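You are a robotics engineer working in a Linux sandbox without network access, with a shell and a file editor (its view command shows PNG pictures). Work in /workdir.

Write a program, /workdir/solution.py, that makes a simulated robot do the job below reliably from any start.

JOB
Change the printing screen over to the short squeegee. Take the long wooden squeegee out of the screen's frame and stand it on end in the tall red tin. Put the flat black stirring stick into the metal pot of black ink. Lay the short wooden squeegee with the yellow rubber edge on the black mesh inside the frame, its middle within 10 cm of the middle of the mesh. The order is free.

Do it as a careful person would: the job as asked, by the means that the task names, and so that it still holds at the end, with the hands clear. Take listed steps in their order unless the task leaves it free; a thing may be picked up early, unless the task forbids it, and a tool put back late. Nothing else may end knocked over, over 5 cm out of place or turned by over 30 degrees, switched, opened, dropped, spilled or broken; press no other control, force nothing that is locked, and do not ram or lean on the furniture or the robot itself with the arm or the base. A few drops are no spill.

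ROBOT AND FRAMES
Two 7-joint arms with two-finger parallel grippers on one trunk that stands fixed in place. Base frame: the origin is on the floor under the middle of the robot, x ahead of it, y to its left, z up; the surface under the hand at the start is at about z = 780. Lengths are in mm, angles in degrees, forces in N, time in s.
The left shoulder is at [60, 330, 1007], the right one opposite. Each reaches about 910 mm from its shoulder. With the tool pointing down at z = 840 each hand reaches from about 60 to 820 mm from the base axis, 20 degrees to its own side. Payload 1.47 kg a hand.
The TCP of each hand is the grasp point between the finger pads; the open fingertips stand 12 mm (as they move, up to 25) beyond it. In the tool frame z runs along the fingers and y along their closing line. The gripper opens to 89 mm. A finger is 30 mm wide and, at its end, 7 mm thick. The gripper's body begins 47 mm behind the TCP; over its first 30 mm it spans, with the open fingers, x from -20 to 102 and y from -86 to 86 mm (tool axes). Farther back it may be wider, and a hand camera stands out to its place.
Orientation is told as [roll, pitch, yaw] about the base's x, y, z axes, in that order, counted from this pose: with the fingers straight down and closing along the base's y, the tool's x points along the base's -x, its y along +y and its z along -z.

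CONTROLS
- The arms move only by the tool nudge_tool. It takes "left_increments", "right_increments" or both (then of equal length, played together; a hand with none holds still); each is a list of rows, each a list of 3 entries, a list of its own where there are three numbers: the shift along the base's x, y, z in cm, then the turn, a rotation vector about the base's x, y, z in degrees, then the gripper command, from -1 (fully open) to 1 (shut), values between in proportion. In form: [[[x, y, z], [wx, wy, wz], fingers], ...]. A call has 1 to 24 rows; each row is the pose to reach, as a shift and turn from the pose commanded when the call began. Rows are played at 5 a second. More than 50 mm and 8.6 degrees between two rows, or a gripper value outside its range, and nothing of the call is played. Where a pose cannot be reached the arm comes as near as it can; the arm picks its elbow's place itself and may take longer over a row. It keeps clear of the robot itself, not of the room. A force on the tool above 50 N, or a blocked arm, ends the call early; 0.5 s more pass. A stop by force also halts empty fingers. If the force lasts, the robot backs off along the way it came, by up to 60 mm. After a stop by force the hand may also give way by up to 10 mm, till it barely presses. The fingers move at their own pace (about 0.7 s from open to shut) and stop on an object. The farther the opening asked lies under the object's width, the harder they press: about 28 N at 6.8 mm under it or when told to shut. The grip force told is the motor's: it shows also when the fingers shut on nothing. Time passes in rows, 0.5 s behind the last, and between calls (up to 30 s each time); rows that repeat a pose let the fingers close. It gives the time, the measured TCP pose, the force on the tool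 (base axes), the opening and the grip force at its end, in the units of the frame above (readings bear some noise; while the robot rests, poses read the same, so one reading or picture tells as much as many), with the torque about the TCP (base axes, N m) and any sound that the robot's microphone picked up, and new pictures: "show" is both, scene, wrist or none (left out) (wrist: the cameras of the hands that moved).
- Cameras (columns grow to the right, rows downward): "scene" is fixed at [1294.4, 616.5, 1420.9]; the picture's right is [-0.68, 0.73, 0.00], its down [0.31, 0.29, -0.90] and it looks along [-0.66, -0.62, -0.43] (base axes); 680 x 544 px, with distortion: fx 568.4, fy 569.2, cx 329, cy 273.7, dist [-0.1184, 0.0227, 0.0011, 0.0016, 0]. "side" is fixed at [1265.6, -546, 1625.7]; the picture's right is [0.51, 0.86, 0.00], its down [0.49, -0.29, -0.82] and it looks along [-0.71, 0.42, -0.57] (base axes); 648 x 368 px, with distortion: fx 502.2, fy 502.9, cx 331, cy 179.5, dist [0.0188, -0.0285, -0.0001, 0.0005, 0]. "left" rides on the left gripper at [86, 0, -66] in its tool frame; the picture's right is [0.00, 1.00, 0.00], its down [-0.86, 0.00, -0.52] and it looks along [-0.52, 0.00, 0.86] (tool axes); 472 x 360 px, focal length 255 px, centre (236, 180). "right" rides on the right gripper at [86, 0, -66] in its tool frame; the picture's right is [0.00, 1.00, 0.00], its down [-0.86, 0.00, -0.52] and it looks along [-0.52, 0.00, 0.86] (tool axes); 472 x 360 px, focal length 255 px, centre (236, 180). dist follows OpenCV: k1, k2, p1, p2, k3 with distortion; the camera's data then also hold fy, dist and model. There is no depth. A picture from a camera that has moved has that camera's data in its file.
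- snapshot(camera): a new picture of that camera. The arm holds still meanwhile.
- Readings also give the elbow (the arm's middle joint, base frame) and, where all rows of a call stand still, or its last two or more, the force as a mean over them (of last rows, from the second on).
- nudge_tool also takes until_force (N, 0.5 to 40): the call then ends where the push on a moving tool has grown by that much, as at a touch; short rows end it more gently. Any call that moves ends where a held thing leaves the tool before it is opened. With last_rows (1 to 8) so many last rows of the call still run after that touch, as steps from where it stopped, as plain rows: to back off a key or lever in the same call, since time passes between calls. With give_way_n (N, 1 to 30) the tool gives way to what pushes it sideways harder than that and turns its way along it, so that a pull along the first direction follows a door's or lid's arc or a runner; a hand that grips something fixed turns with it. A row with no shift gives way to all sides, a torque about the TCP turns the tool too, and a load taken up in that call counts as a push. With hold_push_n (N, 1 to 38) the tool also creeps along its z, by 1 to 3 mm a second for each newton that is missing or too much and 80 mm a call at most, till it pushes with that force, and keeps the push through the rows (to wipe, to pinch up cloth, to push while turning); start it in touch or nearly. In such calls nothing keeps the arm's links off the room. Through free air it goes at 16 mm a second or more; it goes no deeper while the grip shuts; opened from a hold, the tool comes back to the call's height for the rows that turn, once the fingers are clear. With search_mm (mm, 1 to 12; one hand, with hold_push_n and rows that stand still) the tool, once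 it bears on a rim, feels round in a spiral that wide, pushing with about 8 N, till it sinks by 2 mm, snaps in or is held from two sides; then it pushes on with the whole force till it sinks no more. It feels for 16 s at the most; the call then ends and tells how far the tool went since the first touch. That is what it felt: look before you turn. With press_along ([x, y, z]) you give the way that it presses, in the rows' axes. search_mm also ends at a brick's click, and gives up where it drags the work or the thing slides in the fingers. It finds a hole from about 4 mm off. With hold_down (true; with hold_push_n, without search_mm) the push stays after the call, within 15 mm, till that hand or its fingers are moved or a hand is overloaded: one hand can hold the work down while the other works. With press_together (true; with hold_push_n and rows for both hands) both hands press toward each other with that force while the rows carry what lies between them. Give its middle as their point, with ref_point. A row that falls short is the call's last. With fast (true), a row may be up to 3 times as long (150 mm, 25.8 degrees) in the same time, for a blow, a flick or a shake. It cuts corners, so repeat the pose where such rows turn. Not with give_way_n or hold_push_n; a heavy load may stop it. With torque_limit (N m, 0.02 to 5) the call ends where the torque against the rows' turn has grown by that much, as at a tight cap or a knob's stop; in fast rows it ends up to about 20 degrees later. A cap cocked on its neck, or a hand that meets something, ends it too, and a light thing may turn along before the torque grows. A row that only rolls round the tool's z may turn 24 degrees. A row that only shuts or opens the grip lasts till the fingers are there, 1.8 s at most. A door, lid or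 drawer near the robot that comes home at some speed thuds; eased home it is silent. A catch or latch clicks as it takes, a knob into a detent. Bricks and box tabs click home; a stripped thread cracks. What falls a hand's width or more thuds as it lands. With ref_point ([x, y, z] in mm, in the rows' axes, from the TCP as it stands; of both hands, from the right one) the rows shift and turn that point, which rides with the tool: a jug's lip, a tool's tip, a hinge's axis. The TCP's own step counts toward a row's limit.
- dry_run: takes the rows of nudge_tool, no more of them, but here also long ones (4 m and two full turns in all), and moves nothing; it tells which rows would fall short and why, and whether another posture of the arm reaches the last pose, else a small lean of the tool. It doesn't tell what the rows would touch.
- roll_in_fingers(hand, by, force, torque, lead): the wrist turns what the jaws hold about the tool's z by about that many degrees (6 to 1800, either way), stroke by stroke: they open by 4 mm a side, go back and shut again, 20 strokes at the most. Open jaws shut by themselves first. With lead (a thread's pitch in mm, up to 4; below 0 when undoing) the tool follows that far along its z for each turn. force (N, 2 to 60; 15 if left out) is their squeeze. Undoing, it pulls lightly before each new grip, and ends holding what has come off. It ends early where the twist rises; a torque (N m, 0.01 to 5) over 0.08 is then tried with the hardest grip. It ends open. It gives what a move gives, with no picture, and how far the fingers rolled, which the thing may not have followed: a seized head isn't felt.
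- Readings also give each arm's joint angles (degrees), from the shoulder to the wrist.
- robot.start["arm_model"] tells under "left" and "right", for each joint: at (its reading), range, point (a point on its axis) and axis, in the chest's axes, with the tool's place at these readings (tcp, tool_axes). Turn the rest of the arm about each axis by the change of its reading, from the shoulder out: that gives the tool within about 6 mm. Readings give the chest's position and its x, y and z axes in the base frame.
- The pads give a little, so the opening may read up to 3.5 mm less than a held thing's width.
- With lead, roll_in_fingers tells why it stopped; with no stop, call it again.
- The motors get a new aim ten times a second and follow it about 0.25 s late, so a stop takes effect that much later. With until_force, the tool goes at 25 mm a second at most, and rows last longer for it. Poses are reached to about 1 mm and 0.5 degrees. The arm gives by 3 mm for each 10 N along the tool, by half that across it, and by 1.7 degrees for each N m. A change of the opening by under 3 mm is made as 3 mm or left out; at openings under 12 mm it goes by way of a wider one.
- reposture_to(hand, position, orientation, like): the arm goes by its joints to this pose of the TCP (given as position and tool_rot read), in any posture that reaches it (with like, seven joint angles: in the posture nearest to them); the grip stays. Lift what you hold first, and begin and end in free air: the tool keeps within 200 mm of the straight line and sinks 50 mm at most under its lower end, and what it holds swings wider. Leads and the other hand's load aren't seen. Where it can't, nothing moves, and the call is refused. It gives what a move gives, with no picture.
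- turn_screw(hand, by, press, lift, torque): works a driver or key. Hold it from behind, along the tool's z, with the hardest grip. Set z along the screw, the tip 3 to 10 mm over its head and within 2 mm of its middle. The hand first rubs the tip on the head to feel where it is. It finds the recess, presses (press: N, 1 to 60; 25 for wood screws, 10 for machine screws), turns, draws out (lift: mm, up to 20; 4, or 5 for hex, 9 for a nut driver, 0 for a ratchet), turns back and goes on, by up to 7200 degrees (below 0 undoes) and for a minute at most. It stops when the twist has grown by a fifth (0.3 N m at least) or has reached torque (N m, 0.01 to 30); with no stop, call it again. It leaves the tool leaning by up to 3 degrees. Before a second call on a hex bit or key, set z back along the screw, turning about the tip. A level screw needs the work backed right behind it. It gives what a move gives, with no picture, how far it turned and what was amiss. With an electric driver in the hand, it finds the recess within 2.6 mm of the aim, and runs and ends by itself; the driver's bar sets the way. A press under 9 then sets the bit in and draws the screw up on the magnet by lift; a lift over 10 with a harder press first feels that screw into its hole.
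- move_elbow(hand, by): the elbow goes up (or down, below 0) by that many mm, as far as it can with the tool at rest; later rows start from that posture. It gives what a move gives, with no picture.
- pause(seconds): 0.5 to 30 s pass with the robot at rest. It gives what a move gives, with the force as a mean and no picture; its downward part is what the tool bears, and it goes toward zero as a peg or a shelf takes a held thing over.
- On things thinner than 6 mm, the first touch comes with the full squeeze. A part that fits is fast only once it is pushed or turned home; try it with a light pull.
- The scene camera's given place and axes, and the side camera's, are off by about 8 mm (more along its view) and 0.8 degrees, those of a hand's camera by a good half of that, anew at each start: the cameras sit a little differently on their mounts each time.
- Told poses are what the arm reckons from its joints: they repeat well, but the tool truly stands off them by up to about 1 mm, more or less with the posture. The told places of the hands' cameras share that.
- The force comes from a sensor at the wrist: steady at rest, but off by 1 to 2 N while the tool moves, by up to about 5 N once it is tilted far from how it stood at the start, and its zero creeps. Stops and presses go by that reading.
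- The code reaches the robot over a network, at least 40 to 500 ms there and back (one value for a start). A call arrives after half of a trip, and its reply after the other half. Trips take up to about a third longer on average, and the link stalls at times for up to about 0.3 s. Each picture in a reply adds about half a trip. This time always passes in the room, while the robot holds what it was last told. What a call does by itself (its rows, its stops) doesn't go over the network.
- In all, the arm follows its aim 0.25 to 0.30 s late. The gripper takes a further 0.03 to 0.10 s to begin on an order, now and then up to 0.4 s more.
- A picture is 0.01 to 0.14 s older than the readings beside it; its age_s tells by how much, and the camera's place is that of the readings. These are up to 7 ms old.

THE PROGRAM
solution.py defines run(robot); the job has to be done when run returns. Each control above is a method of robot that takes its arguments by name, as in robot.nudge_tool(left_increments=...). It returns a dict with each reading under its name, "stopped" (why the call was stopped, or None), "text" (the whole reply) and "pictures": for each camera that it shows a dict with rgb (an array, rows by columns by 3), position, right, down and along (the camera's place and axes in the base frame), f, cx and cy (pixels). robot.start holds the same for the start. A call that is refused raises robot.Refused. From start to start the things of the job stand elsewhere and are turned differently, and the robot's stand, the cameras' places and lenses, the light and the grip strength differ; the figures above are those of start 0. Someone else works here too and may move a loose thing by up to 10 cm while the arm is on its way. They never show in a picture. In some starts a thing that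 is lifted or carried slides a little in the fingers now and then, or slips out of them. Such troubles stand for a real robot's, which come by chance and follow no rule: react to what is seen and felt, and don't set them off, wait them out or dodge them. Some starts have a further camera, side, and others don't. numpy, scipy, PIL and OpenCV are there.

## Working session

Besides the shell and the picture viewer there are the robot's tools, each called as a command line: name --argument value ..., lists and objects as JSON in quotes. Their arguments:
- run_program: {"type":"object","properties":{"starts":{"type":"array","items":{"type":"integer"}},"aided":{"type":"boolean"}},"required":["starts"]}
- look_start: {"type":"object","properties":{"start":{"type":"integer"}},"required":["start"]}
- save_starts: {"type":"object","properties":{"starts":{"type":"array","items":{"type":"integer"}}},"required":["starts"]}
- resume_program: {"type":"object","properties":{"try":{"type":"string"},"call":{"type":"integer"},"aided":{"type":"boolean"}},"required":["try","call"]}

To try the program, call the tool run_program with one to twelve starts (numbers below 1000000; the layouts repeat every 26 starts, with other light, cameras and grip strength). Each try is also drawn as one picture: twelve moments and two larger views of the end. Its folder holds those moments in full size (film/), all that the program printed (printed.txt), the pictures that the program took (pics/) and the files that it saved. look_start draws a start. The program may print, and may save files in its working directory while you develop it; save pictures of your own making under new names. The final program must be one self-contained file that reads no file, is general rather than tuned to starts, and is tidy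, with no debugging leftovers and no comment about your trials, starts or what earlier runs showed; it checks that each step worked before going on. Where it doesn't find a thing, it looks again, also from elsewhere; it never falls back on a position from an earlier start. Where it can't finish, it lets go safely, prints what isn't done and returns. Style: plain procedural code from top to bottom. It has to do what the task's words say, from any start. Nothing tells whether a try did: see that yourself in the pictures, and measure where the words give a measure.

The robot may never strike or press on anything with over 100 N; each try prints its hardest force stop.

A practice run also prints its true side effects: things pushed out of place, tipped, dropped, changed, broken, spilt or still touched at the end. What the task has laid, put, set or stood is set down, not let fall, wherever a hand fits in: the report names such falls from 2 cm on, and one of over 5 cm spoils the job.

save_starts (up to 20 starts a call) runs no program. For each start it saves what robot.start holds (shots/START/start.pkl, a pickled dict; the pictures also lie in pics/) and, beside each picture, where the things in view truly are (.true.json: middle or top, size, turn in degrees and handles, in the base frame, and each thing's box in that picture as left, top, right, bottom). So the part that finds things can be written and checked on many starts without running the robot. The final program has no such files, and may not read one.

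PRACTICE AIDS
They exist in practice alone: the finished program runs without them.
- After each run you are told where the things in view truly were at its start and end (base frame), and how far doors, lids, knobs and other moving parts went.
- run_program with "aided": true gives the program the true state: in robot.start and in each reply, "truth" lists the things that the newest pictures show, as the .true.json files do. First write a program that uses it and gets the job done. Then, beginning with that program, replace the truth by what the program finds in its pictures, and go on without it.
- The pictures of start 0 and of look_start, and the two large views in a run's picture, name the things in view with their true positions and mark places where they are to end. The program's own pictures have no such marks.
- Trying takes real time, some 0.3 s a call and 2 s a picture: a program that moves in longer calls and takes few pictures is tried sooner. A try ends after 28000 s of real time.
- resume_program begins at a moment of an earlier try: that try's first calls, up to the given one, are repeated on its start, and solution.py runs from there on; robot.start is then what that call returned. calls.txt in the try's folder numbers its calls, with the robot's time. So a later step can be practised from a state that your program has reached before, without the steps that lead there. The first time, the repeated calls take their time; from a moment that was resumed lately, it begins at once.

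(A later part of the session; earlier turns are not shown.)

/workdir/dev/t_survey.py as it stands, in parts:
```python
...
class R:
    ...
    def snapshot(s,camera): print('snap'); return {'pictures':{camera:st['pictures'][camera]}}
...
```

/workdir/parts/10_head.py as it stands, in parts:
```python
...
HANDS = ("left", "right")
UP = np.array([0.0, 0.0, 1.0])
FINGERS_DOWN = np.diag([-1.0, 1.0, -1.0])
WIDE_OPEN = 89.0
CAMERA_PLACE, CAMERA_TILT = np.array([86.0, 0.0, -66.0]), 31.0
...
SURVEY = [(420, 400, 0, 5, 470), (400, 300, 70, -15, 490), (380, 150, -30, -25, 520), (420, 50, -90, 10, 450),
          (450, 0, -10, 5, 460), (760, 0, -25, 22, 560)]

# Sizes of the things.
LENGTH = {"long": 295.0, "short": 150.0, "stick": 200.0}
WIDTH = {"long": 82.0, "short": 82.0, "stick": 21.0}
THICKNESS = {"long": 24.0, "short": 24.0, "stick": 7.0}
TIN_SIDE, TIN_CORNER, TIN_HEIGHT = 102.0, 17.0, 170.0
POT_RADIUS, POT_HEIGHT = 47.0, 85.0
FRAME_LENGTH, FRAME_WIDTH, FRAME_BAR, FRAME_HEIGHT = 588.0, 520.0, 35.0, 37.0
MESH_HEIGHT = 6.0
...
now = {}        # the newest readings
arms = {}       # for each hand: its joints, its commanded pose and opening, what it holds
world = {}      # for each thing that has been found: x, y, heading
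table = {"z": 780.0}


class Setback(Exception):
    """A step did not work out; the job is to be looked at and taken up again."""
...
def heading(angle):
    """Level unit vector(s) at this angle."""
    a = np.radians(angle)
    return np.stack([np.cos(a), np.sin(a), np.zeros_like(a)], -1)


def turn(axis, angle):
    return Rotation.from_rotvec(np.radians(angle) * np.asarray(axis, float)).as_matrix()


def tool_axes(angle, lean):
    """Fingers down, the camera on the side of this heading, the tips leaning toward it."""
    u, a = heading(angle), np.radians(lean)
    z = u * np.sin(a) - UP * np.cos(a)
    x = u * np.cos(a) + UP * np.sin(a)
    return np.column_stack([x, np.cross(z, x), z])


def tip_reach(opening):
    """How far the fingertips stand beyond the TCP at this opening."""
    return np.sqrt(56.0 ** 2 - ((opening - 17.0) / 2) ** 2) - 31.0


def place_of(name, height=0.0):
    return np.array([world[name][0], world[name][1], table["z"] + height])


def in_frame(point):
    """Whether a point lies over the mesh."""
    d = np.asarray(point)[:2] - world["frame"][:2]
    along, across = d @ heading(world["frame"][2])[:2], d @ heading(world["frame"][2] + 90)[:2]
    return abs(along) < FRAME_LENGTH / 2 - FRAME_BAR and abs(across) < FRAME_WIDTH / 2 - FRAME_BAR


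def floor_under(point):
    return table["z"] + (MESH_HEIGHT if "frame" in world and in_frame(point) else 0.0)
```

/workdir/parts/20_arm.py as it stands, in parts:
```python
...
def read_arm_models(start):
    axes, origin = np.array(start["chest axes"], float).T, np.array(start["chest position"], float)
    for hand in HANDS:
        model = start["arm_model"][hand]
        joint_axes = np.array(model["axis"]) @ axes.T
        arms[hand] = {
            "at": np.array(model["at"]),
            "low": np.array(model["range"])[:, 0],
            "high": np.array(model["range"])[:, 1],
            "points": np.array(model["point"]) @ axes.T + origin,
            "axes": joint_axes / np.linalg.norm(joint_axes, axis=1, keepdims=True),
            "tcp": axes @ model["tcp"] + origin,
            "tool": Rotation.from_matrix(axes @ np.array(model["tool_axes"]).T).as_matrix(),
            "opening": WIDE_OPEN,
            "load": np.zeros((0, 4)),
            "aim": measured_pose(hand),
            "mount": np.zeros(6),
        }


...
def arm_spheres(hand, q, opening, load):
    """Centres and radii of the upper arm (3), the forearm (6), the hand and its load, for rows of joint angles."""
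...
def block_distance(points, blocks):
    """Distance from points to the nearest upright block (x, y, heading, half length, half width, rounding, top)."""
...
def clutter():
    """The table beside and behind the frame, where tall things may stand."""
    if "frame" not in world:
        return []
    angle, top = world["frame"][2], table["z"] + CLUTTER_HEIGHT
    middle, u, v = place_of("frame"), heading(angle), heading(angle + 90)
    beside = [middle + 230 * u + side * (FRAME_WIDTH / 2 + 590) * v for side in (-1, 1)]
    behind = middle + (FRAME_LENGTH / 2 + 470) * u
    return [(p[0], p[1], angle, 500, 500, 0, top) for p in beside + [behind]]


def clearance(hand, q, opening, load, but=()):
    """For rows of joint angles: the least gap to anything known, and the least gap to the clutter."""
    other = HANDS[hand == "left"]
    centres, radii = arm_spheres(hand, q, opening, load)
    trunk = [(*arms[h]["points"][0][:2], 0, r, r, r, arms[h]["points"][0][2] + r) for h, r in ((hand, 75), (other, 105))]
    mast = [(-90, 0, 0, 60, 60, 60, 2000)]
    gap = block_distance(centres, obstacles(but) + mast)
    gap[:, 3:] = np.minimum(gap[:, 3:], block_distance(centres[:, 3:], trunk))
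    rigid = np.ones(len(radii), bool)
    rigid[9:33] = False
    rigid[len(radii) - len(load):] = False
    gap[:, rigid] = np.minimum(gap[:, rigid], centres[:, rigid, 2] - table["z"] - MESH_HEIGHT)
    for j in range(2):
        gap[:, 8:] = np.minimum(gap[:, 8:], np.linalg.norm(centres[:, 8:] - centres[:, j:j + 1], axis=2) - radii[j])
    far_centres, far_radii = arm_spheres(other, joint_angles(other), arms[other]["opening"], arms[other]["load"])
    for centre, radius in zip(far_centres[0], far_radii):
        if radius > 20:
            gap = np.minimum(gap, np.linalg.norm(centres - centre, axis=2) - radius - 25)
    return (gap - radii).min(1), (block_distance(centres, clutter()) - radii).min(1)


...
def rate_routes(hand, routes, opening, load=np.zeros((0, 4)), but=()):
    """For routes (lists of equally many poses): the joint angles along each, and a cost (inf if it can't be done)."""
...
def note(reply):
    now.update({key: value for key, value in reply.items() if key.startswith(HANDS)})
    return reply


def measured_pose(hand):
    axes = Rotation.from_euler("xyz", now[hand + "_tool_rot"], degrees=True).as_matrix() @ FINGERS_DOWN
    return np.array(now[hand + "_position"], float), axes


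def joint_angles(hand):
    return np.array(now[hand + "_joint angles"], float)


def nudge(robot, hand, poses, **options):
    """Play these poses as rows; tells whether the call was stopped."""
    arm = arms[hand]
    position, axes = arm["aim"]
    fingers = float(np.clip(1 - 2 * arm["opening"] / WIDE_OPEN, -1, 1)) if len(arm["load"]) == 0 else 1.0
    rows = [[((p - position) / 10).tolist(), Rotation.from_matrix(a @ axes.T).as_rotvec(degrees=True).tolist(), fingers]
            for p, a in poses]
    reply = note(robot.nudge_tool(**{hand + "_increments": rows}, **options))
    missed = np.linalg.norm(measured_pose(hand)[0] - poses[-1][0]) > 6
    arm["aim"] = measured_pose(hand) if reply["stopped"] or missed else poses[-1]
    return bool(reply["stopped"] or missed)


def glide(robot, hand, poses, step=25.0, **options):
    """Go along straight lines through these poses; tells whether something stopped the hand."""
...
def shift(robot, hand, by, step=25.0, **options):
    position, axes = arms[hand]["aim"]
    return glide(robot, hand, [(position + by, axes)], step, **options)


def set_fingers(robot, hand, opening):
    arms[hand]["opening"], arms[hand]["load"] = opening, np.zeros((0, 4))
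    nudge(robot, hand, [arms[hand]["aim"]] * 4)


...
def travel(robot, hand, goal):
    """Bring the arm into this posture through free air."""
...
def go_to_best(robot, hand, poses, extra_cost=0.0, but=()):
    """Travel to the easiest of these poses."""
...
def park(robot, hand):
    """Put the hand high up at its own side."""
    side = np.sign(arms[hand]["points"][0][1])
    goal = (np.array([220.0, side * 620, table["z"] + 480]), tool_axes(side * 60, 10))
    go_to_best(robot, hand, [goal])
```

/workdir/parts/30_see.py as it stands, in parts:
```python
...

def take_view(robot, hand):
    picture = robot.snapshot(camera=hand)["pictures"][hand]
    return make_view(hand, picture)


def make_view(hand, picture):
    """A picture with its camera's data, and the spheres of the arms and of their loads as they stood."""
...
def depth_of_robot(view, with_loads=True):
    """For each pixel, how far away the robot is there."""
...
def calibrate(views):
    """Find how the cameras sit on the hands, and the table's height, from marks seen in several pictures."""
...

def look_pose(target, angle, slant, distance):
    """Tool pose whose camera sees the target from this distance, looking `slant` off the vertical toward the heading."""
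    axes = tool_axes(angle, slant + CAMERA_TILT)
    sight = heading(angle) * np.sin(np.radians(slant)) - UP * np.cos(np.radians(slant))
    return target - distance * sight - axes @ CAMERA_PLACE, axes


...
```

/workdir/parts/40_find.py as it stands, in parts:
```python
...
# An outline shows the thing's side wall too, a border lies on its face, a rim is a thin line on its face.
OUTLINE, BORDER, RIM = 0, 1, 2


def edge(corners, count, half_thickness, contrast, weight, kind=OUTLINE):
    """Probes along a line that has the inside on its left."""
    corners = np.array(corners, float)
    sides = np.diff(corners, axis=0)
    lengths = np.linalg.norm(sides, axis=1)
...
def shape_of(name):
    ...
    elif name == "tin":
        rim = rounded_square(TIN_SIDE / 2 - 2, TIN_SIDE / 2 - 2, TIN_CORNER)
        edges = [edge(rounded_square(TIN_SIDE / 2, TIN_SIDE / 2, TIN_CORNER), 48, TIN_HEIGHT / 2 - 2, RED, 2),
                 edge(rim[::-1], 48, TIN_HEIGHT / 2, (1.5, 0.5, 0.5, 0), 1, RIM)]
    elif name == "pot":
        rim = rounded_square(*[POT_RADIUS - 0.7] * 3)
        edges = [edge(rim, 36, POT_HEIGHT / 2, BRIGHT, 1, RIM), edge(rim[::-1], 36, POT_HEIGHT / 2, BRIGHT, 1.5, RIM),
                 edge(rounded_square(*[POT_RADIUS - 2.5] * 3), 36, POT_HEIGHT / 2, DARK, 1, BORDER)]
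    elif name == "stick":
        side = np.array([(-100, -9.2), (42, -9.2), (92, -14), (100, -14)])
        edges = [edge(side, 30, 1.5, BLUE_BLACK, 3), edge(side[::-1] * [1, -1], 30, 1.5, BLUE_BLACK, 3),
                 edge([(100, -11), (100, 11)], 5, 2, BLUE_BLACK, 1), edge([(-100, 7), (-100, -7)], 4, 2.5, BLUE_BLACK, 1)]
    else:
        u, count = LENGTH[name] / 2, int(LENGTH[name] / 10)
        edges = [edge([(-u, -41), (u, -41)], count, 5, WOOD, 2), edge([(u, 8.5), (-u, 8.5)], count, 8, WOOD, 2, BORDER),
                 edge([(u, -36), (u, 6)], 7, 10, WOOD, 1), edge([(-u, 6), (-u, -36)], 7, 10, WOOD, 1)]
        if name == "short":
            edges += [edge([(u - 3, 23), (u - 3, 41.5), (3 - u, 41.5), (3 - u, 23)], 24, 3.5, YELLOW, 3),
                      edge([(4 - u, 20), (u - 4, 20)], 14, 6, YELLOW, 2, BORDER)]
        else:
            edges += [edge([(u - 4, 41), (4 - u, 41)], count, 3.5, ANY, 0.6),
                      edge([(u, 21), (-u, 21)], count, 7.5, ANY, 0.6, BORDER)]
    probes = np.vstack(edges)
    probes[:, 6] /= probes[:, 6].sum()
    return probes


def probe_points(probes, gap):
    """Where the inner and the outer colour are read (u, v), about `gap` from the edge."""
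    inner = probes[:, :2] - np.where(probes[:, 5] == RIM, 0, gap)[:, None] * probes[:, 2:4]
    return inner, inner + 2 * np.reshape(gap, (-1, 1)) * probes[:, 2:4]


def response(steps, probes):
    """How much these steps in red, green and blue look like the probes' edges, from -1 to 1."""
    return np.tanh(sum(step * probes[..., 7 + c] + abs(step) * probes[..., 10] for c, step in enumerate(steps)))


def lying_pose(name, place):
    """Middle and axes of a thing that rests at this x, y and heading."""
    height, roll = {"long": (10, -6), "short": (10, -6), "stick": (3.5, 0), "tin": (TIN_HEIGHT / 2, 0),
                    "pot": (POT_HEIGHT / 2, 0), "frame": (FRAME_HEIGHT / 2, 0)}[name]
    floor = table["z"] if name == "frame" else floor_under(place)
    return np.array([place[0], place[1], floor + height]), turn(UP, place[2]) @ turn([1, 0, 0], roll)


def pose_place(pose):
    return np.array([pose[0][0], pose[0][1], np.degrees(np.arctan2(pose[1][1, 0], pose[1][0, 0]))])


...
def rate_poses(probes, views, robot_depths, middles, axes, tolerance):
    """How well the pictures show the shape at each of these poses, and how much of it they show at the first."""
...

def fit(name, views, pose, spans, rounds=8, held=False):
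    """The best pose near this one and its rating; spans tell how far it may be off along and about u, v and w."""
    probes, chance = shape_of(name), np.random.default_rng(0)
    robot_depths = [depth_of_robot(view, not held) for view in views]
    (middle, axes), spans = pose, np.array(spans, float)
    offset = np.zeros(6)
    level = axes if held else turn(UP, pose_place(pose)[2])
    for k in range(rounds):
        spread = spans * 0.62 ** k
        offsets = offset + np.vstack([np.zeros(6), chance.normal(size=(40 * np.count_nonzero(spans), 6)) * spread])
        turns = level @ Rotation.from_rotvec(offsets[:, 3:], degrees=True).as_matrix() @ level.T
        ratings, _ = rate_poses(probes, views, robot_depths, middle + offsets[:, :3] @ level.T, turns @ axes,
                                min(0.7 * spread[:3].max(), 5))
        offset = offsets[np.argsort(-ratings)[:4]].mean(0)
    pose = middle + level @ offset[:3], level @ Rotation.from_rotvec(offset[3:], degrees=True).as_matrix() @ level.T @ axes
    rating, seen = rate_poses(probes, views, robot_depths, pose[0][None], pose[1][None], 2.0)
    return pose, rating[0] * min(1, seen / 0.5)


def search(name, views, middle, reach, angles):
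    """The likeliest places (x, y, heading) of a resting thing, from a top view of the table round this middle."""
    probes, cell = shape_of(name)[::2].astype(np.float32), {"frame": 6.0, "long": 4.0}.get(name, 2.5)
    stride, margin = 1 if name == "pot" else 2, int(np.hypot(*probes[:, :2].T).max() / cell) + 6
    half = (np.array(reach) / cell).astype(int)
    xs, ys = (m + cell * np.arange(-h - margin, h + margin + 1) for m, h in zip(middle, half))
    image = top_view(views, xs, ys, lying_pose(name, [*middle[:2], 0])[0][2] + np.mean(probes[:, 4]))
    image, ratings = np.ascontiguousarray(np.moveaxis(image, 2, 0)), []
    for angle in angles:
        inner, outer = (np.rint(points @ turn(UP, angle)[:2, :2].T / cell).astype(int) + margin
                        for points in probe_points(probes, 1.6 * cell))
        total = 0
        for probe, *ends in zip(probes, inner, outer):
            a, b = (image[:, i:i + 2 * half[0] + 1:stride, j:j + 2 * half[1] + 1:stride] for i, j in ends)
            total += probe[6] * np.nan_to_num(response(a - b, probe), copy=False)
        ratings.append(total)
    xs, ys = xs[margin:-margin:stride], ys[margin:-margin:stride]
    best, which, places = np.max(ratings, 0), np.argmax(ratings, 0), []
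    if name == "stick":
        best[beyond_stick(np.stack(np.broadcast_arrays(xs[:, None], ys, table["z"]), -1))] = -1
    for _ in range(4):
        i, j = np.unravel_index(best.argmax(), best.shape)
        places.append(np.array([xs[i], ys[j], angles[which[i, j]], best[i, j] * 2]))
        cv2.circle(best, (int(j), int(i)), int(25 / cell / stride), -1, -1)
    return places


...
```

View /workdir/pics/a.png

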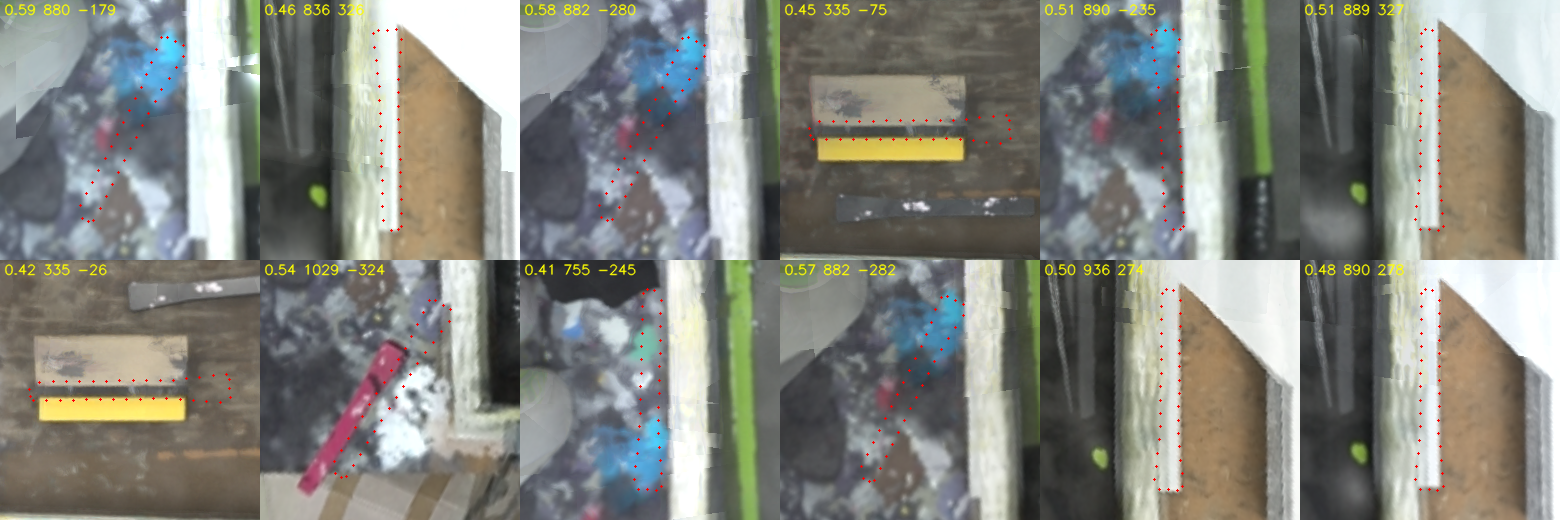

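```bash
cd /workdir && python3 - <<'E'
s=open('parts/10_head.py').read()
s=s.replace('''# Sizes of the things.
''','''TITLE = {"long": "long squeegee", "short": "short squeegee", "stick": "stirring stick",
         "tin": "red tin", "pot": "ink pot", "frame": "screen"}
TARGET = {"long": "tin", "short": "frame", "stick": "pot"}

# Sizes of the things.
''')
s=s.replace('''table = {"z": 780.0}
''','''table = {"z": 780.0}
missed = []     # grasps that did not work
''')
s=s.replace('''def tool_axes(''','''def pose_in(frame, pose):
    """A pose (place, axes) as seen from another."""
    return (pose[0] - frame[0]) @ frame[1], frame[1].T @ pose[1]


def pose_from(frame, pose):
    return frame[0] + frame[1] @ pose[0], frame[1] @ pose[1]


def raised(pose, by):
    return pose[0] + by * UP, pose[1]


def tool_axes(''')
open('parts/10_head.py','w').write(s)

s=open('parts/20_arm.py').read()
s=s.replace('''            "load": np.zeros((0, 4)),
''','''            "held": None,
            "load": np.zeros((0, 4)),
            "planned": [],
''')
old=s[s.index('    far_centres, far_radii = arm_spheres(other'):s.index('    return (gap - radii).min(1), (block_distance(centres, clutter())')]
new='''    far_centres, far_radii = arm_spheres(other, [joint_angles(other), *arms[other]["planned"]],
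                                         arms[other]["opening"], arms[other]["load"])
    big = far_radii > 15
    for centre, radius in zip(far_centres[:, big].reshape(-1, 3), np.tile(far_radii[big], len(far_centres))):
        gap = np.minimum(gap, np.linalg.norm(centres - centre, axis=2) - radius - 45)
'''
s=s.replace(old,new)
s=s.replace('''    fingers = float(np.clip(1 - 2 * arm["opening"] / WIDE_OPEN, -1, 1)) if len(arm["load"]) == 0 else 1.0
''','''    fingers = 1.0 if arm["held"] else float(np.clip(1 - 2 * arm["opening"] / WIDE_OPEN, -1, 1))
''')
s=s.replace('''    missed = np.linalg.norm(measured_pose(hand)[0] - poses[-1][0]) > 6
    arm["aim"] = measured_pose(hand) if reply["stopped"] or missed else poses[-1]
    return bool(reply["stopped"] or missed)
''','''    stopped = bool(reply["stopped"]) or np.linalg.norm(measured_pose(hand)[0] - poses[-1][0]) > 6
    arm["aim"] = measured_pose(hand) if stopped else poses[-1]
    return stopped
''')
s=s.replace('''    arms[hand]["opening"], arms[hand]["load"] = opening, np.zeros((0, 4))
''','''    arms[hand].update(opening=opening, held=None, load=np.zeros((0, 4)))
''')
open('parts/20_arm.py','w').write(s)

s=open('parts/30_see.py').read()
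s=s[:s.index('def look_pose')].rstrip()+'\n'
s=s.replace('''def take_view(robot, hand):
    picture = robot.snapshot(camera=hand)["pictures"][hand]
    return make_view(hand, picture)
''','''def take_view(robot, hand):
    return make_view(hand, robot.snapshot(camera=hand)["pictures"][hand])
''')
open('parts/30_see.py','w').write(s)

s=open('parts/40_find.py').read()
old=s[s.index('def fit('):s.index('def search(')]
new='''def fit(probes, views, pose, spans, pivot=None):
    """The best pose near this one, and its rating.

    The spans tell how far the pose may be off along and about u, v and w.  A thing that has a pivot is held or
    leans, and may turn about that point; any other keeps its way of resting on the table.
    """
    robot_depths, chance = [depth_of_robot(view, pivot is None) for view in views], np.random.default_rng(0)
    frame = (pose[0], turn(UP, pose_place(pose)[2])) if pivot is None else (pivot, pose[1])
    middle, axes = pose_in(frame, pose)
    offset = np.zeros(6)
    for k in range(10):
        spread = np.array(spans) * 0.66 ** k
        count = 40 * np.count_nonzero(spans) if k < 9 else 0
        offsets = offset + np.vstack([np.zeros(6), chance.normal(size=(count, 6)) * spread])
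        turns = frame[1] @ Rotation.from_rotvec(offsets[:, 3:], degrees=True).as_matrix()
        middles = frame[0] + offsets[:, :3] @ frame[1].T + turns @ middle
        ratings, seen = rate_poses(probes, views, robot_depths, middles, turns @ axes,
                                   min(0.7 * spread[:3].max(), 5) if count else 2.0)
        offset = offsets[np.argsort(-ratings)[:4]].mean(0)
    return (middles[0], turns[0] @ axes), ratings[0] * min(1, seen / probes[:, 6].sum() / 0.4)


'''
s=s.replace(old,new)
old=s[s.index('    if name == "stick":\n        best[beyond'):]
new='''    if name == "stick":
        # In and beside the frame there are dark strips and streaks of paint that look like it.
        beyond = (np.stack(np.broadcast_arrays(xs[:, None], ys, 0), -1) - place_of("frame")) @ away_from_robot()
        best[beyond > 30 - FRAME_LENGTH / 2] = -1
    for _ in range(4):
        i, j = np.unravel_index(best.argmax(), best.shape)
        places.append(np.array([xs[i], ys[j], angles[which[i, j]]]))
        cv2.circle(best, (int(j), int(i)), int(25 / cell / stride), -1, -1)
    return places


def locate(name, views, middle, reach):
    """Look for a resting thing in these pictures and note its place; tells whether it is there."""
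    symmetry, step, least = LOOKS[name]
    places = search(name, views, middle, reach, np.arange(0, symmetry, step) - 90)
    if name == "stick":
        places += [place + [0, 0, 180] for place in places[:2]]
    places += [world[name]] if name in world else []
    spans = (4, 4, 0, 0, 0, 0 if name == "pot" else step / 2)
    poses, ratings = zip(*[fit(shape_of(name), views, lying_pose(name, place), spans) for place in places])
    best = np.argmax(np.add(ratings, [0] * (len(places) - 1) + [0.04 * (name in world)]))
    if ratings[best] < least:
        return False
    place = pose_place(poses[best])
    if name in world:
        place[2] -= symmetry * np.round((place[2] - world[name][2]) / symmetry)
    world[name] = place
    return True


def check_place(name, views):
    """Find a thing again near its noted place; gives how far its ends are from where they were."""
    before = world[name]
    if not locate(name, views, before[:2], (120, 120)):
        raise Setback("the %s is not where it was" % TITLE[name])
    change = world[name] - before
    return np.hypot(*change[:2]) + np.radians(abs(change[2])) * LENGTH.get(name, 100 * (name == "tin")) / 2


def upper_part(name, pose, height):
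    """The probes of a thing at this pose that stand above this height."""
    probes = shape_of(name)
    return probes[pose[0][2] + probes[:, :2] @ pose[1][2, :2] > table["z"] + height]


def stands_in(name, vessel, views):
    """Whether the pictures show the thing sticking out of the tin or the pot."""
    slants, foot, height = ((-12, 0, 12), 2.0, TIN_HEIGHT) if vessel == "tin" else ((46,), 0.85, POT_HEIGHT)
    robot_depths, guesses = [depth_of_robot(view) for view in views], []
    for angle in range(0, 360, 10):
        for slant in slants:
            for end in (90,) if name == "long" else (90, -90):
                axes = turn(UP, angle) @ turn([0, 1, 0], slant - end)
                pivot = place_of(vessel, 5) - foot * slant * heading(angle)
                pose = pivot + np.sign(end) * axes[:, 0] * LENGTH[name] / 2, axes
                probes = upper_part(name, pose, height + 8)
                rating, seen = rate_poses(probes, views, robot_depths, pose[0][None], axes[None], 6)
                guesses.append((rating[0] * seen / probes[:, 6].sum(), probes, pose, pivot))
    guesses.sort(key=lambda guess: -guess[0])
    ratings = [fit(probes, views, pose, (4, 6, 6, 6, 3, 3), pivot)[1] for _, probes, pose, pivot in guesses[:5]]
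    return max(ratings) > STANDING_RATING[name]
'''
s=s.replace(old,new)
s=s.replace('''OUTLINE, BORDER, RIM = 0, 1, 2
''','''OUTLINE, BORDER, RIM = 0, 1, 2

# For each thing: after how much of a turn it looks the same, the step of the search, the least rating to be believed.
LOOKS = {"frame": (180, 3, 0.3), "long": (360, 5, 0.5), "short": (360, 8, 0.45), "stick": (360, 5, 0.5),
         "tin": (90, 10, 0.4), "pot": (360, 360, 0.42)}
STANDING_RATING = {"long": 0.45, "stick": 0.5}
''')
open('parts/40_find.py','w').write(s)

s=open('parts/10_head.py').read()
s=s.replace('''def in_frame(''','''def away_from_robot():
    """The frame's long direction, from its near bar to its hinges."""
    u = heading(world["frame"][2])
    return u * np.sign(u @ place_of("frame"))


def in_frame(''')
open('parts/10_head.py','w').write(s)
s=open('parts/20_arm.py').read()
s=s.replace('middle, u, v = place_of("frame"), heading(angle), heading(angle + 90)','middle, u, v = place_of("frame"), away_from_robot(), heading(angle + 90)')
open('parts/20_arm.py','w').write(s)
E
cat > parts/50_look.py <<'E'

# ---------------------------------------------------------------- looking about

def other_hand(hand):
    return HANDS[hand == "left"]


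def look_pose(target, angle, slant, distance):
    """Tool pose whose camera sees the target from this far, looking `slant` off the vertical toward the heading."""
    axes = tool_axes(angle, slant + CAMERA_TILT)
    sight = heading(angle) * np.sin(np.radians(slant)) - UP * np.cos(np.radians(slant))
    return target - distance * sight - axes @ CAMERA_PLACE, axes


def look_at(robot, hand, target, choices):
    """Aim the hand's camera at the target from the easiest of these choices (heading, slant, distance, cost)."""
    poses = [look_pose(target, *choice[:3]) for choice in choices]
    other = other_hand(hand)
    centres, radii = arm_spheres(other, [joint_angles(other), *arms[other]["planned"]], WIDE_OPEN, np.zeros((0, 4)))
    costs = []
    for pose, choice in zip(poses, choices):
        sight = np.linspace(target, pose_from(pose, (CAMERA_PLACE, np.eye(3)))[0], 12)[:, None, None]
        free = (np.linalg.norm(centres - sight, axis=3) - radii).min()
        costs.append(choice[3] + 0.6 * max(60 - free, 0))
    go_to_best(robot, hand, poses, np.array(costs))


def survey(robot):
    """Pictures of the whole work place from every free hand."""
    views = []
    for hand in HANDS:
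        if arms[hand]["held"]:
            continue
        make_room(robot, hand)
        side = np.sign(arms[hand]["points"][0][1])
        for x, y, angle, slant, distance in SURVEY:
            try:
                look_at(robot, hand, np.array([x, side * y, table["z"]]),
                        [(side * (angle + off), slant, distance, abs(off) / 4) for off in (0, -20, 20)])
            except Setback:
                continue
            views.append(take_view(robot, hand))
    return views


def make_room(robot, hand):
    """Get the other hand out of the way, unless it holds something."""
    if not arms[other_hand(hand)]["held"]:
        park(robot, other_hand(hand))


def look_round(robot, target):
    """Two pictures of this spot from different sides, by the nearer free hand."""
    hand = min(HANDS, key=lambda h: np.linalg.norm(arms[h]["points"][0] - target) + 1e4 * bool(arms[h]["held"]))
    make_room(robot, hand)
    outward, views = target - arms[hand]["points"][0], []
    for side in (-1, 1):
        angle = np.degrees(np.arctan2(outward[1], outward[0])) + 35 * side
        try:
            look_at(robot, hand, target, [(angle + off, slant, distance, abs(off) / 3 + abs(slant - 15) / 2)
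                                          for off in (-30, 0, 30) for slant in (0, 15, 30, 45)
                                          for distance in (430, 520)])
        except Setback:
            continue
        views.append(take_view(robot, hand))
    return views


def find(robot, name):
    """Look for a thing round its last place and then all over the table; tells whether it was found."""
    if name in world and locate(name, look_round(robot, place_of(name, 20)), world[name][:2], (280, 280)):
        return True
    return locate(name, survey(robot), *WORK_PLACE)


def watch(robot, hand, vessel, angle):
    """Put the free hand where its camera sees the vessel and the flat of what this hand holds over it."""
    rim = place_of(vessel, {"tin": TIN_HEIGHT, "pot": POT_HEIGHT}[vessel])
    look_at(robot, other_hand(hand), rim + 30 * UP,
            [(a, slant, distance, 8 * abs(np.cos(np.radians(2 * (a - angle)))) + abs(slant - 40) / 2 + distance / 15)
             for a in range(0, 360, 15) for slant in (25, 40, 55) for distance in (380, 470, 560)])
E
cat > parts/60_jobs.py <<'E'

# ---------------------------------------------------------------- taking and holding

def grasp_pose(name, flip, along, lean):
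    """The fingertips just off the floor, across the thing, `along` from its middle toward the camera's side."""
    angle = world[name][2] + 180 * flip
    axes = tool_axes(angle, lean)
    tips = place_of(name) + along * heading(angle)
    tips[2] = floor_under(tips) + 1.5 + 15 * abs(np.sin(np.radians(lean)))
    return tips - tip_reach(WIDTH[name]) * axes[:, 2], axes


def opening_for(name):
    return min(WIDE_OPEN, WIDTH[name] + 15)


def set_hold(hand, name, hold):
    """Note that the hand holds this thing at this pose in the tool frame."""
    radius = THICKNESS[name] / 2 + 4
    spheres = [[*(hold[0] + hold[1] @ [u, v, 0]), radius]
               for u in np.linspace(-1, 1, 9) * (LENGTH[name] - radius) / 2
               for v in np.array([-1, 0, 1]) * (WIDTH[name] - radius) / 2]
    arms[hand].update(held=name, hold=hold, load=np.array(spheres), opening=WIDTH[name])


def far_end(hand):
    """The held thing's end that is farther from the hand, in the tool frame, and its angle from z toward x."""
    middle, axes = arms[hand]["hold"]
    direction = axes[:, 0] * np.sign(axes[:, 0] @ (middle + [20, 0, 20]))
    return middle + direction * LENGTH[arms[hand]["held"]] / 2, np.degrees(np.arctan2(direction[0], direction[2]))


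def pose_for_end(hand, point, angle, slant):
    """Tool pose that has the held thing's far end at this point, pointing down and by `slant` toward the heading."""
    end, bend = far_end(hand)
    axes = tool_axes(angle, slant - bend)
    return point - axes @ end, axes


def end_height(hand):
    position, axes = measured_pose(hand)
    return (position + axes @ far_end(hand)[0])[2] - table["z"]


def check_grip(hand):
    if now[hand + "_grip_width"] < 2.5:
        raise Setback("the %s has slipped out of the hand" % TITLE[arms[hand]["held"]])


def check_hold(hand, views, swings=(0,)):
    """See how the thing lies in the fingers, turned by about one of these angles; gives how far its end has moved."""
    check_grip(hand)
    name, tool, before = arms[hand]["held"], measured_pose(hand), far_end(hand)[0]
    pads = np.array([0, 0, tip_reach(WIDTH[name]) - 8])
    guesses = [pose_from(tool, pose_from((pads, turn([0, 1, 0], swing)), pose_in((pads, np.eye(3)), arms[hand]["hold"])))
               for swing in swings]
    pose, rating = max((fit(shape_of(name), views, guess, (9, 1, 4, 2, 6, 1.5), tool[0] + tool[1] @ pads)
                        for guess in guesses), key=lambda found: found[1])
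    if rating > HELD_RATING:
        set_hold(hand, name, pose_in(tool, pose))
    elif name == "long":
        raise Setback("it can't be seen how the %s hangs" % TITLE[name])
    return np.linalg.norm(far_end(hand)[0] - before)


def carry(robot, hand, poses, step=25.0):
    stopped = glide(robot, hand, poses, step)
    check_grip(hand)
    if stopped:
        raise Setback("the hand with the %s was stopped" % TITLE[arms[hand]["held"]])


def choose_grasp(name, options, lift):
    """The easiest of these grasps (flip, along, lean, cost) for either hand, and the posture above it."""
    best = (np.inf, None, None, None)
    poses = [grasp_pose(name, *option[:3]) for option in options]
    routes = [[raised(pose, h) for h in (150, 80, 30, 0)] + lift(pose, option) for pose, option in zip(poses, options)]
    for hand in HANDS:
        path, cost = rate_routes(hand, routes, opening_for(name), but=[name])
        cost += 0.15 * max(np.linalg.norm((place_of(TARGET[name]) - arms[hand]["points"][0])[:2]) - 450, 0)
        cost += [option[3] + sum(10 * (miss[:3] == (name, hand, option[0])) * (1 + (miss[4] == option[2]))
                                 for miss in missed) for option in options]
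        if cost.min() < best[0]:
            best = (cost.min(), hand, options[cost.argmin()], path[cost.argmin(), 0])
    if best[1] is None:
        raise Setback("there is no room to grasp the %s" % TITLE[name])
    return best[1:]


def close_on(robot, hand, name, pose):
    """Feel down to the floor on both sides of the thing and shut the fingers; tells whether they hold it."""
    closing = (tip_reach(WIDTH[name]) - tip_reach(opening_for(name))) * -pose[1][2, 2]
    touched = glide(robot, hand, [raised(pose, -closing - 7)], step=4, until_force=3)
    off = measured_pose(hand)[0] - raised(pose, -1.5 - closing)[0]
    if off[2] > 4 or np.hypot(*off[:2]) > 4:
        return False
    glide(robot, hand, [raised(pose, off[2] * touched)])
    set_hold(hand, name, pose_in(pose, lying_pose(name, world[name])))
    nudge(robot, hand, [arms[hand]["aim"]] * 4)
    return abs(now[hand + "_grip_width"] - WIDTH[name]) < (9 if name == "stick" else 4)


def take(robot, name, options, lift):
    """Grip the thing where it lies and lift it; gives the hand."""
    for hand in HANDS:
        park(robot, hand)
    hand, option, above = choose_grasp(name, options, lift)
    set_fingers(robot, hand, opening_for(name))
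    travel(robot, hand, above)
    for height, limit in ((150, 15), (70, 8), (32, 4)):
        if glide(robot, hand, [raised(grasp_pose(name, *option[:3]), height)]):
            missed.append((name, hand, *option))
            raise Setback("the hand did not get to the %s" % TITLE[name])
        if check_place(name, [take_view(robot, hand)]) > limit:
            raise Setback("the %s has moved" % TITLE[name])
    pose = grasp_pose(name, *option[:3])
    if not close_on(robot, hand, name, pose):
        missed.append((name, hand, *option))
        set_fingers(robot, hand, opening_for(name))
        raise Setback("the fingers did not get hold of the %s" % TITLE[name])
    del world[name]
    route = lift(arms[hand]["aim"], option)
    arms[hand]["way_back"] = route[::-1] + [arms[hand]["aim"]]
    carry(robot, hand, route, step=12)
    return hand


def holder_of(name):
    return next((hand for hand in HANDS if arms[hand]["held"] == name), None)


def withdraw(robot, hand, opening, back):
    """Let go, and draw the fingers off the thing along their length."""
    set_fingers(robot, hand, opening)
    position, axes = arms[hand]["aim"]
    glide(robot, hand, [(position - back * axes[:, 2], axes)], step=10)
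    shift(robot, hand, 60 * UP)


# ---------------------------------------------------------------- the three jobs

def straight_lift(pose, option):
    return [raised(pose, 120)]


def swinging_lift(pose, option):
    """The grip goes up round the long squeegee's far end, so that it turns in the jaws and comes to hang."""
    radius = LENGTH["long"] / 2 - option[1]
    toward = np.cross(UP, pose[1][:, 1])
    arc = [(pose[0] + radius * (0.8 * (1 - np.cos(a)) * toward + np.sin(a) * UP), pose[1])
           for a in np.radians([15, 30, 45, 60])]
    return arc + [(arc[-1][0] + 45 * UP - 40 * toward, pose[1])]


def tin_route(hand, corner):
    """Upright and across the tin's corners, down to its floor."""
    return [pose_for_end(hand, place_of("tin", height), world["tin"][2] + corner, 0)
            for height in (TIN_HEIGHT + 35, 110, 4)]


def pot_route(hand, angle):
    """Into the pot nearly upright, then leaning from the far wall to the near rim."""
    steps = [(5, POT_HEIGHT + 30, 15), (5, POT_HEIGHT - 20, 15), (20, 20, 22), (33, 6, 38)]
    return [pose_for_end(hand, place_of("pot", height) + out * heading(angle), angle, slant)
            for out, height, slant in steps]


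def put_in(robot, hand, route_for, choices, opening, back):
    """Lower what the hand holds into its vessel, under the other hand's camera, and let go once it bears."""
    name, arm = arms[hand]["held"], arms[hand]
    vessel = TARGET[name]
    make_room(robot, hand)
    routes = [route_for(hand, choice) for choice in choices]
    leaving = [[(p - back * a[:, 2] + h * UP, a) for h in (0, 60)] for p, a in (route[-1] for route in routes)]
    path, cost = rate_routes(hand, [a + b for a, b in zip(routes, leaving)], opening)
    k = np.argmin(cost + 0.03 * abs(path[:, 0] - joint_angles(hand)).sum(1))
    if not np.isfinite(cost[k]):
        raise Setback("the hand can't reach into the %s" % TITLE[vessel])
    travel(robot, hand, path[k, 0])
    check_grip(hand)
    arm["planned"] = list(path[k, 1:])
    facing = np.cross(UP, routes[k][0][1][:, 1])
    watch(robot, hand, vessel, np.degrees(np.arctan2(facing[1], facing[0])))
    arm["planned"] = []
    for _ in range(4):
        views = [take_view(robot, h) for h in (hand, other_hand(hand))]
        slid, moved = check_hold(hand, views, (-12, 0, 12)), check_place(vessel, views)
        if moved > 30:
            raise Setback("the %s has moved" % TITLE[vessel])
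        route = route_for(hand, choices[k])
        carry(robot, hand, route[:1])
        if max(slid, moved) < 7:
            break
    else:
        raise Setback("the %s does not keep still over the %s" % (TITLE[name], TITLE[vessel]))
    touched = glide(robot, hand, route[1:] + [raised(route[-1], -20)], step=4, until_force=2.5)
    check_grip(hand)
    if not touched or end_height(hand) > 25 or not still_there(robot, hand, vessel):
        carry(robot, hand, [pose for pose in route if pose[0][2] > arm["aim"][0][2]][::-1], step=10)
        raise Setback("the %s did not come to stand in the %s" % (TITLE[name], TITLE[vessel]))
    withdraw(robot, hand, opening, back)
    world[name + " in " + vessel] = world[vessel]
    if not stands_in(name, vessel, [take_view(robot, h) for h in HANDS]):
        raise Setback("the %s can't be seen in the %s" % (TITLE[name], TITLE[vessel]))


def still_there(robot, hand, vessel):
    try:
        return check_place(vessel, [take_view(robot, other_hand(hand))]) < 20
    except Setback:
        return False


def stand_long_squeegee(robot):
    hand, swings = holder_of("long"), range(-24, 25, 12)
    if not hand:
        options = [(flip, 33 - LENGTH["long"] / 2 + 15 * np.cos(np.radians(lean)), lean, abs(lean - 42) / 3)
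                   for flip in (0, 1) for lean in (30, 36, 42)]
        hand, swings = take(robot, "long", options, swinging_lift), range(-96, 1, 12)
    check_hold(hand, [take_view(robot, hand)], swings)
    put_in(robot, hand, tin_route, (45, 135, 225, 315), WIDE_OPEN, 75)


def put_stick_in_pot(robot):
    options = [(flip, along, lean, 40 * flip + abs(along + 60) / 3 + abs(lean - 40) / 3)
               for flip in (0, 1) for along in (-75, -60, -45) for lean in (0, 10, 20, 30, 40)]
    hand = holder_of("stick") or take(robot, "stick", options, straight_lift)
    check_hold(hand, [take_view(robot, hand)])
    put_in(robot, hand, pot_route, range(0, 360, 15), WIDTH["stick"] + 25, 60)


def lay_short_squeegee(robot):
    options = [(flip, along, lean, abs(along) / 3 + abs(lean - 30) / 3)
               for flip in (0, 1) for along in (-20, 0, 20) for lean in (0, 15, 30, 40)]
    hand = holder_of("short") or take(robot, "short", options, straight_lift)
    check_hold(hand, [take_view(robot, hand)])
    middle = place_of("frame", MESH_HEIGHT + 10)
    inward = (arms[hand]["points"][0] - middle) * [1, 1, 0]
    inward /= np.linalg.norm(inward)
    choices = [(off, angle) for off in (0, 20, 40, 60) for angle in range(0, 360, 15)]
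    ends = [(middle + off * inward + heading(angle) * LENGTH["short"] / 2, angle, 90) for off, angle in choices]
    path, cost = rate_routes(hand, [[raised(pose_for_end(hand, *end), h) for h in (120, 60, 8)] for end in ends],
                             WIDTH["short"], arms[hand]["load"])
    k = np.argmin(cost + [off / 3 for off, _ in choices] + 0.03 * abs(path[:, 0] - joint_angles(hand)).sum(1))
    if not np.isfinite(cost[k]):
        raise Setback("the hand can't reach the middle of the mesh")
    travel(robot, hand, path[k, 0])
    check_hold(hand, [take_view(robot, hand)])
    lying = pose_for_end(hand, *ends[k])
    carry(robot, hand, [raised(lying, 30)])
    touched = glide(robot, hand, [raised(lying, -15)], step=4, until_force=4)
    check_grip(hand)
    if not touched or end_height(hand) > MESH_HEIGHT + 25:
        raise Setback("the short squeegee did not come to lie on the mesh")
    world["short"] = pose_place(pose_from(measured_pose(hand), arms[hand]["hold"]))
    set_fingers(robot, hand, WIDE_OPEN)
    shift(robot, hand, 30 * UP, step=8)
    shift(robot, hand, 100 * UP)
    check_place("short", [take_view(robot, hand)])
    if not short_lies_right():
        raise Setback("the short squeegee lies too far from the middle of the mesh")


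def short_lies_right():
    return "short" in world and np.hypot(*(world["short"] - world["frame"])[:2]) < 85


JOBS = {"long": stand_long_squeegee, "short": lay_short_squeegee, "stick": put_stick_in_pot}
E
cat > parts/70_run.py <<'E'

# ---------------------------------------------------------------- the whole task

def find_everything(robot):
    """Calibrate the cameras and find the things; those that the first pictures don't show are looked for again."""
    views = survey(robot)
    calibrate(views)
    if not locate("frame", views, *WORK_PLACE):
        raise Setback("the screen can't be found")
    for name in ("long", "short", "stick", "tin", "pot"):
        if not locate(name, views, *WORK_PLACE):
            find(robot, name)


def back_off(robot):
    """After a setback: note what has slipped out, and bring the hands up from the work."""
    for hand in HANDS:
        arm = arms[hand]
        arm["planned"] = []
        nudge(robot, hand, [arm["aim"]])
        if arm["held"] and now[hand + "_grip_width"] < 2.5:
            world[arm["held"]] = pose_place(pose_from(measured_pose(hand), arm["hold"]))
            arm.update(held=None, load=np.zeros((0, 4)), opening=5.0)
        lowest = end_height(hand) if arm["held"] else arm["aim"][0][2] - table["z"]
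        if lowest < 140:
            shift(robot, hand, (140 - lowest) * UP, step=12)
        if not arm["held"]:
            set_fingers(robot, hand, WIDE_OPEN)


def take_stock(robot, name):
    """Look afresh at a thing and at where it belongs; tells whether it is there already."""
    target = TARGET[name]
    if target != "frame":
        views = look_round(robot, place_of(target, 100)) if target in world else []
        seen = bool(views) and locate(target, views, world[target][:2], (200, 200))
        if seen and not holder_of(name) and stands_in(name, target, views):
            world.pop(name, None)
            world[name + " in " + target] = world[target]
            return True
        if not seen and not find(robot, target):
            raise Setback("the %s can't be found" % TITLE[target])
    if holder_of(name):
        return False
    if not find(robot, name):
        raise Setback("the %s can't be found" % TITLE[name])
    world.pop(name + " in " + target, None)
    return name == "short" and short_lies_right()


def put_back(robot, hand):
    """Set down what the hand holds where it was taken from."""
    name, way_back = arms[hand]["held"], arms[hand]["way_back"]
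    make_room(robot, hand)
    go_to_best(robot, hand, [raised(way_back[0], 20)])
    glide(robot, hand, way_back + [raised(way_back[-1], -3)], step=5, until_force=8)
    world[name] = pose_place(pose_from(measured_pose(hand), arms[hand]["hold"]))
    set_fingers(robot, hand, opening_for(name))
    shift(robot, hand, 130 * UP, step=12)


def attempt(robot, step, *details):
    """Carry out a step; after a setback, say what it was and back off.  Tells whether the step went through."""
    try:
        step(robot, *details)
        return True
    except (Setback, robot.Refused) as setback:
        print("Setback: %s." % setback)
        back_off(robot)
        return False


def do_job(robot, name, look_first):
    if look_first or name not in world or TARGET[name] not in world:
        if take_stock(robot, name):
            return
    JOBS[name](robot)


def run(robot):
    note(robot.start)
    read_arm_models(robot.start)
    tries = {name: 0 for name in JOBS}
    if any(attempt(robot, find_everything) for _ in range(2)):
        while tries and min(tries.values()) < MOST_TRIES:
            name = min(tries, key=lambda job: (not holder_of(job), tries[job] // 2))
            if attempt(robot, do_job, name, tries[name] > 0):
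                del tries[name]
                continue
            tries[name] += 1
            if holder_of(name) and tries[name] % 3 == 0:
                attempt(robot, put_back, holder_of(name))
    for hand in HANDS:
        if arms[hand]["held"]:
            attempt(robot, put_back, hand)
        attempt(robot, park, hand)
    for name in tries:
        print("Not done: the %s is not known to be in the %s." % (TITLE[name], TITLE[TARGET[name]]))
    if not tries:
        print("All three things are in their places.")
E
python3 - <<'E'
s=open('/workdir/parts/10_head.py').read()
s=s.replace('''
TITLE = {''','''WORK_PLACE = ((600, -50), (430, 620))    # its middle, and how far it reaches along x and y
MOST_TRIES = 6

TITLE = {''')
open('/workdir/parts/10_head.py','w').write(s)
s=open('/workdir/parts/40_find.py').read()
s=s.replace('''STANDING_RATING = {"long": 0.45, "stick": 0.5}
''','''STANDING_RATING = {"long": 0.45, "stick": 0.5}
HELD_RATING = 0.4
''')
open('/workdir/parts/40_find.py','w').write(s)
E
cat > dev/spy.py <<'E'

import builtins, pickle, time
np.set_printoptions(suppress=True,precision=1,linewidth=200)
_log=open('log.txt','w')
def log(*a): builtins.print(*a,file=_log,flush=True)
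def print(*a): log('PRINT',*a); builtins.print(*a)
TT={"long":"long squeegee","short":"short squeegee","stick":"black ink stirrer","tin":"red tool tin","pot":"black ink pot","frame":"screen mesh"}
T={}; LAST={}; SHOTS=[]; CALLS=[]
class Spy:
    def __init__(s,r): s.r=r; s.Refused=r.Refused; s.start=r.start; s.n=0; s.take(r.start)
    def take(s,rep):
        for t in rep.get('truth',[]): T[t['name']]=t
    def __getattr__(s,k):
        def f(**kw):
            s.n+=1
            try: rep=getattr(s.r,k)(**kw)
            except s.Refused as e: log(s.n,k,'REFUSED',e); raise
            s.take(rep)
            h=kw.get('hand') or ('left' if 'left_increments' in kw else 'right' if 'right_increments' in kw else None)
            if k=='snapshot':
                c=kw['camera']; SHOTS.append(dict(n=s.n,cam=c,pic=rep['pictures'][c],now=dict(now),load={x:arms[x]['load'] for x in HANDS},T={n:T[v] for n,v in TT.items() if v in T})); log(s.n,'snap',c,'#%d'%(len(SHOTS)-1))
            if h and h+'_position' in rep:
                p=np.array(rep[h+'_position']); R=Rotation.from_euler('xyz',rep[h+'_tool_rot'],degrees=True).as_matrix()@FINGERS_DOWN
                msg=''
                for n,v in TT.items():
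                    if v not in T or n=='frame': continue
                    c=np.array(T[v]['centre']); loc=(c-p)@R
                    if n in LAST and np.linalg.norm(c-LAST[n][0])>2.5:
                        msg+=f" |{n} {c} y{T[v]['yaw']} t{T[v]['tilt']} {T[v]['foot_top_z']}"+(f" inhand {loc}"+(' SHIFT' if np.linalg.norm(loc-LAST[n][1])>3 else '') if arms[h]['held']==n else ' MOVED')
                    LAST[n]=(c,loc)
                extra={a:b for a,b in rep.items() if (not a.startswith(HANDS) or a.startswith(('left ','right '))) and a not in('t','stopped','text','truth','pictures','chest position','chest axes') and 'joints allow' not in a+str(b)}
                if extra: msg+=' EXTRA '+str(extra)[:160]
                log(s.n,rep.get('t'),k[:5],h[0],p,np.array(rep[h+'_tool_rot']),'q',np.array(rep[h+'_joint angles']).round().astype(int),'Fz',rep[h+'_wrist_force'][2],'w',rep[h+'_grip_width'],('STOP '+rep['stopped'].replace('the force on the tool changed by as much as was asked','touch').split('; the commanded')[0][:90]) if rep['stopped'] else '',msg)
            return rep
        return f
def true_place(n):
    t=T.get(TT[n])
    if t is None: return None
    return np.array([t['top'][0],t['top'][1],0]) if n=='frame' else np.array([*t['centre'][:2],t['yaw']])
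_fit=fit; FITS=[]
def fit(*a):
    r=_fit(*a); FITS.append(r); return r
def ids(views): return [i for v in views for i,s in enumerate(SHOTS) if s['pic']['rgb'] is v['rgb']]
def state(): return dict(world={k:np.array(v) for k,v in world.items()},held={h:(arms[h]['held'],arms[h].get('hold')) for h in HANDS},now=dict(now),T={n:T[v] for n,v in TT.items() if v in T})
def ratings(): return ' '.join('%.2f'%f[1] for f in FITS)
_locate=locate
def locate(name,views,middle,reach):
    FITS.clear(); CALLS.append(('locate',name,ids(views),(middle,reach),state())); t=time.time()
    r=_locate(name,views,middle,reach); tp=true_place(name); e=''
    if r and tp is not None:
        e=world[name]-tp; s=LOOKS[name][0] if name!='pot' else 1e-9; e[2]=(e[2]+s/2)%s-s/2
    log('LOCATE',name,ids(views)[:3],r,world.get(name),'err',e,ratings(),'%.1fs'%(time.time()-t)); return r
_check_hold=check_hold
def check_hold(hand,views,swings=(0,)):
    FITS.clear(); name=arms[hand]['held']; CALLS.append(('hold',hand,ids(views),swings,state()))
    try: return _check_hold(hand,views,swings)
    finally:
        p,R=measured_pose(hand); e=''
        if TT[name] in T: e=arms[hand]['hold'][0]-(np.array(T[TT[name]]['centre'])-p)@R
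        log('HOLD',name,ids(views),arms[hand]['hold'][0],'end',far_end(hand)[0],'bend %.1f'%far_end(hand)[1],'err',e,ratings())
_stands_in=stands_in
def stands_in(name,vessel,views):
    FITS.clear(); CALLS.append(('stands',name,ids(views),vessel,state())); r=_stands_in(name,vessel,views); log('STANDS',name,ids(views),r,ratings()); return r
_choose=choose_grasp
def choose_grasp(*a):
    r=_choose(*a); log('GRASP',a[0],r[0],np.array(r[1])); return r
_run=run
def run(robot):
    robot=Spy(robot)
    try: _run(robot)
    finally: pickle.dump(dict(shots=SHOTS,start=robot.start,calls=CALLS),open('shots.pkl','wb'))
E
cat > dev/build.sh <<'E'
#!/bin/bash
cd /workdir
python3 - "$@" <<'P'
import sys,glob
s='\n'.join(open(p).read() for p in sorted(glob.glob('parts/*.py')))
for a in sys.argv[1:]: s+=open('dev/'+a+'.py').read()
open('solution.py','w').write(s)
P
python3 -m py_compile solution.py && wc -l solution.py
E
chmod +x dev/build.sh; dev/build.sh spy
```

```text
1272 solution.py
```

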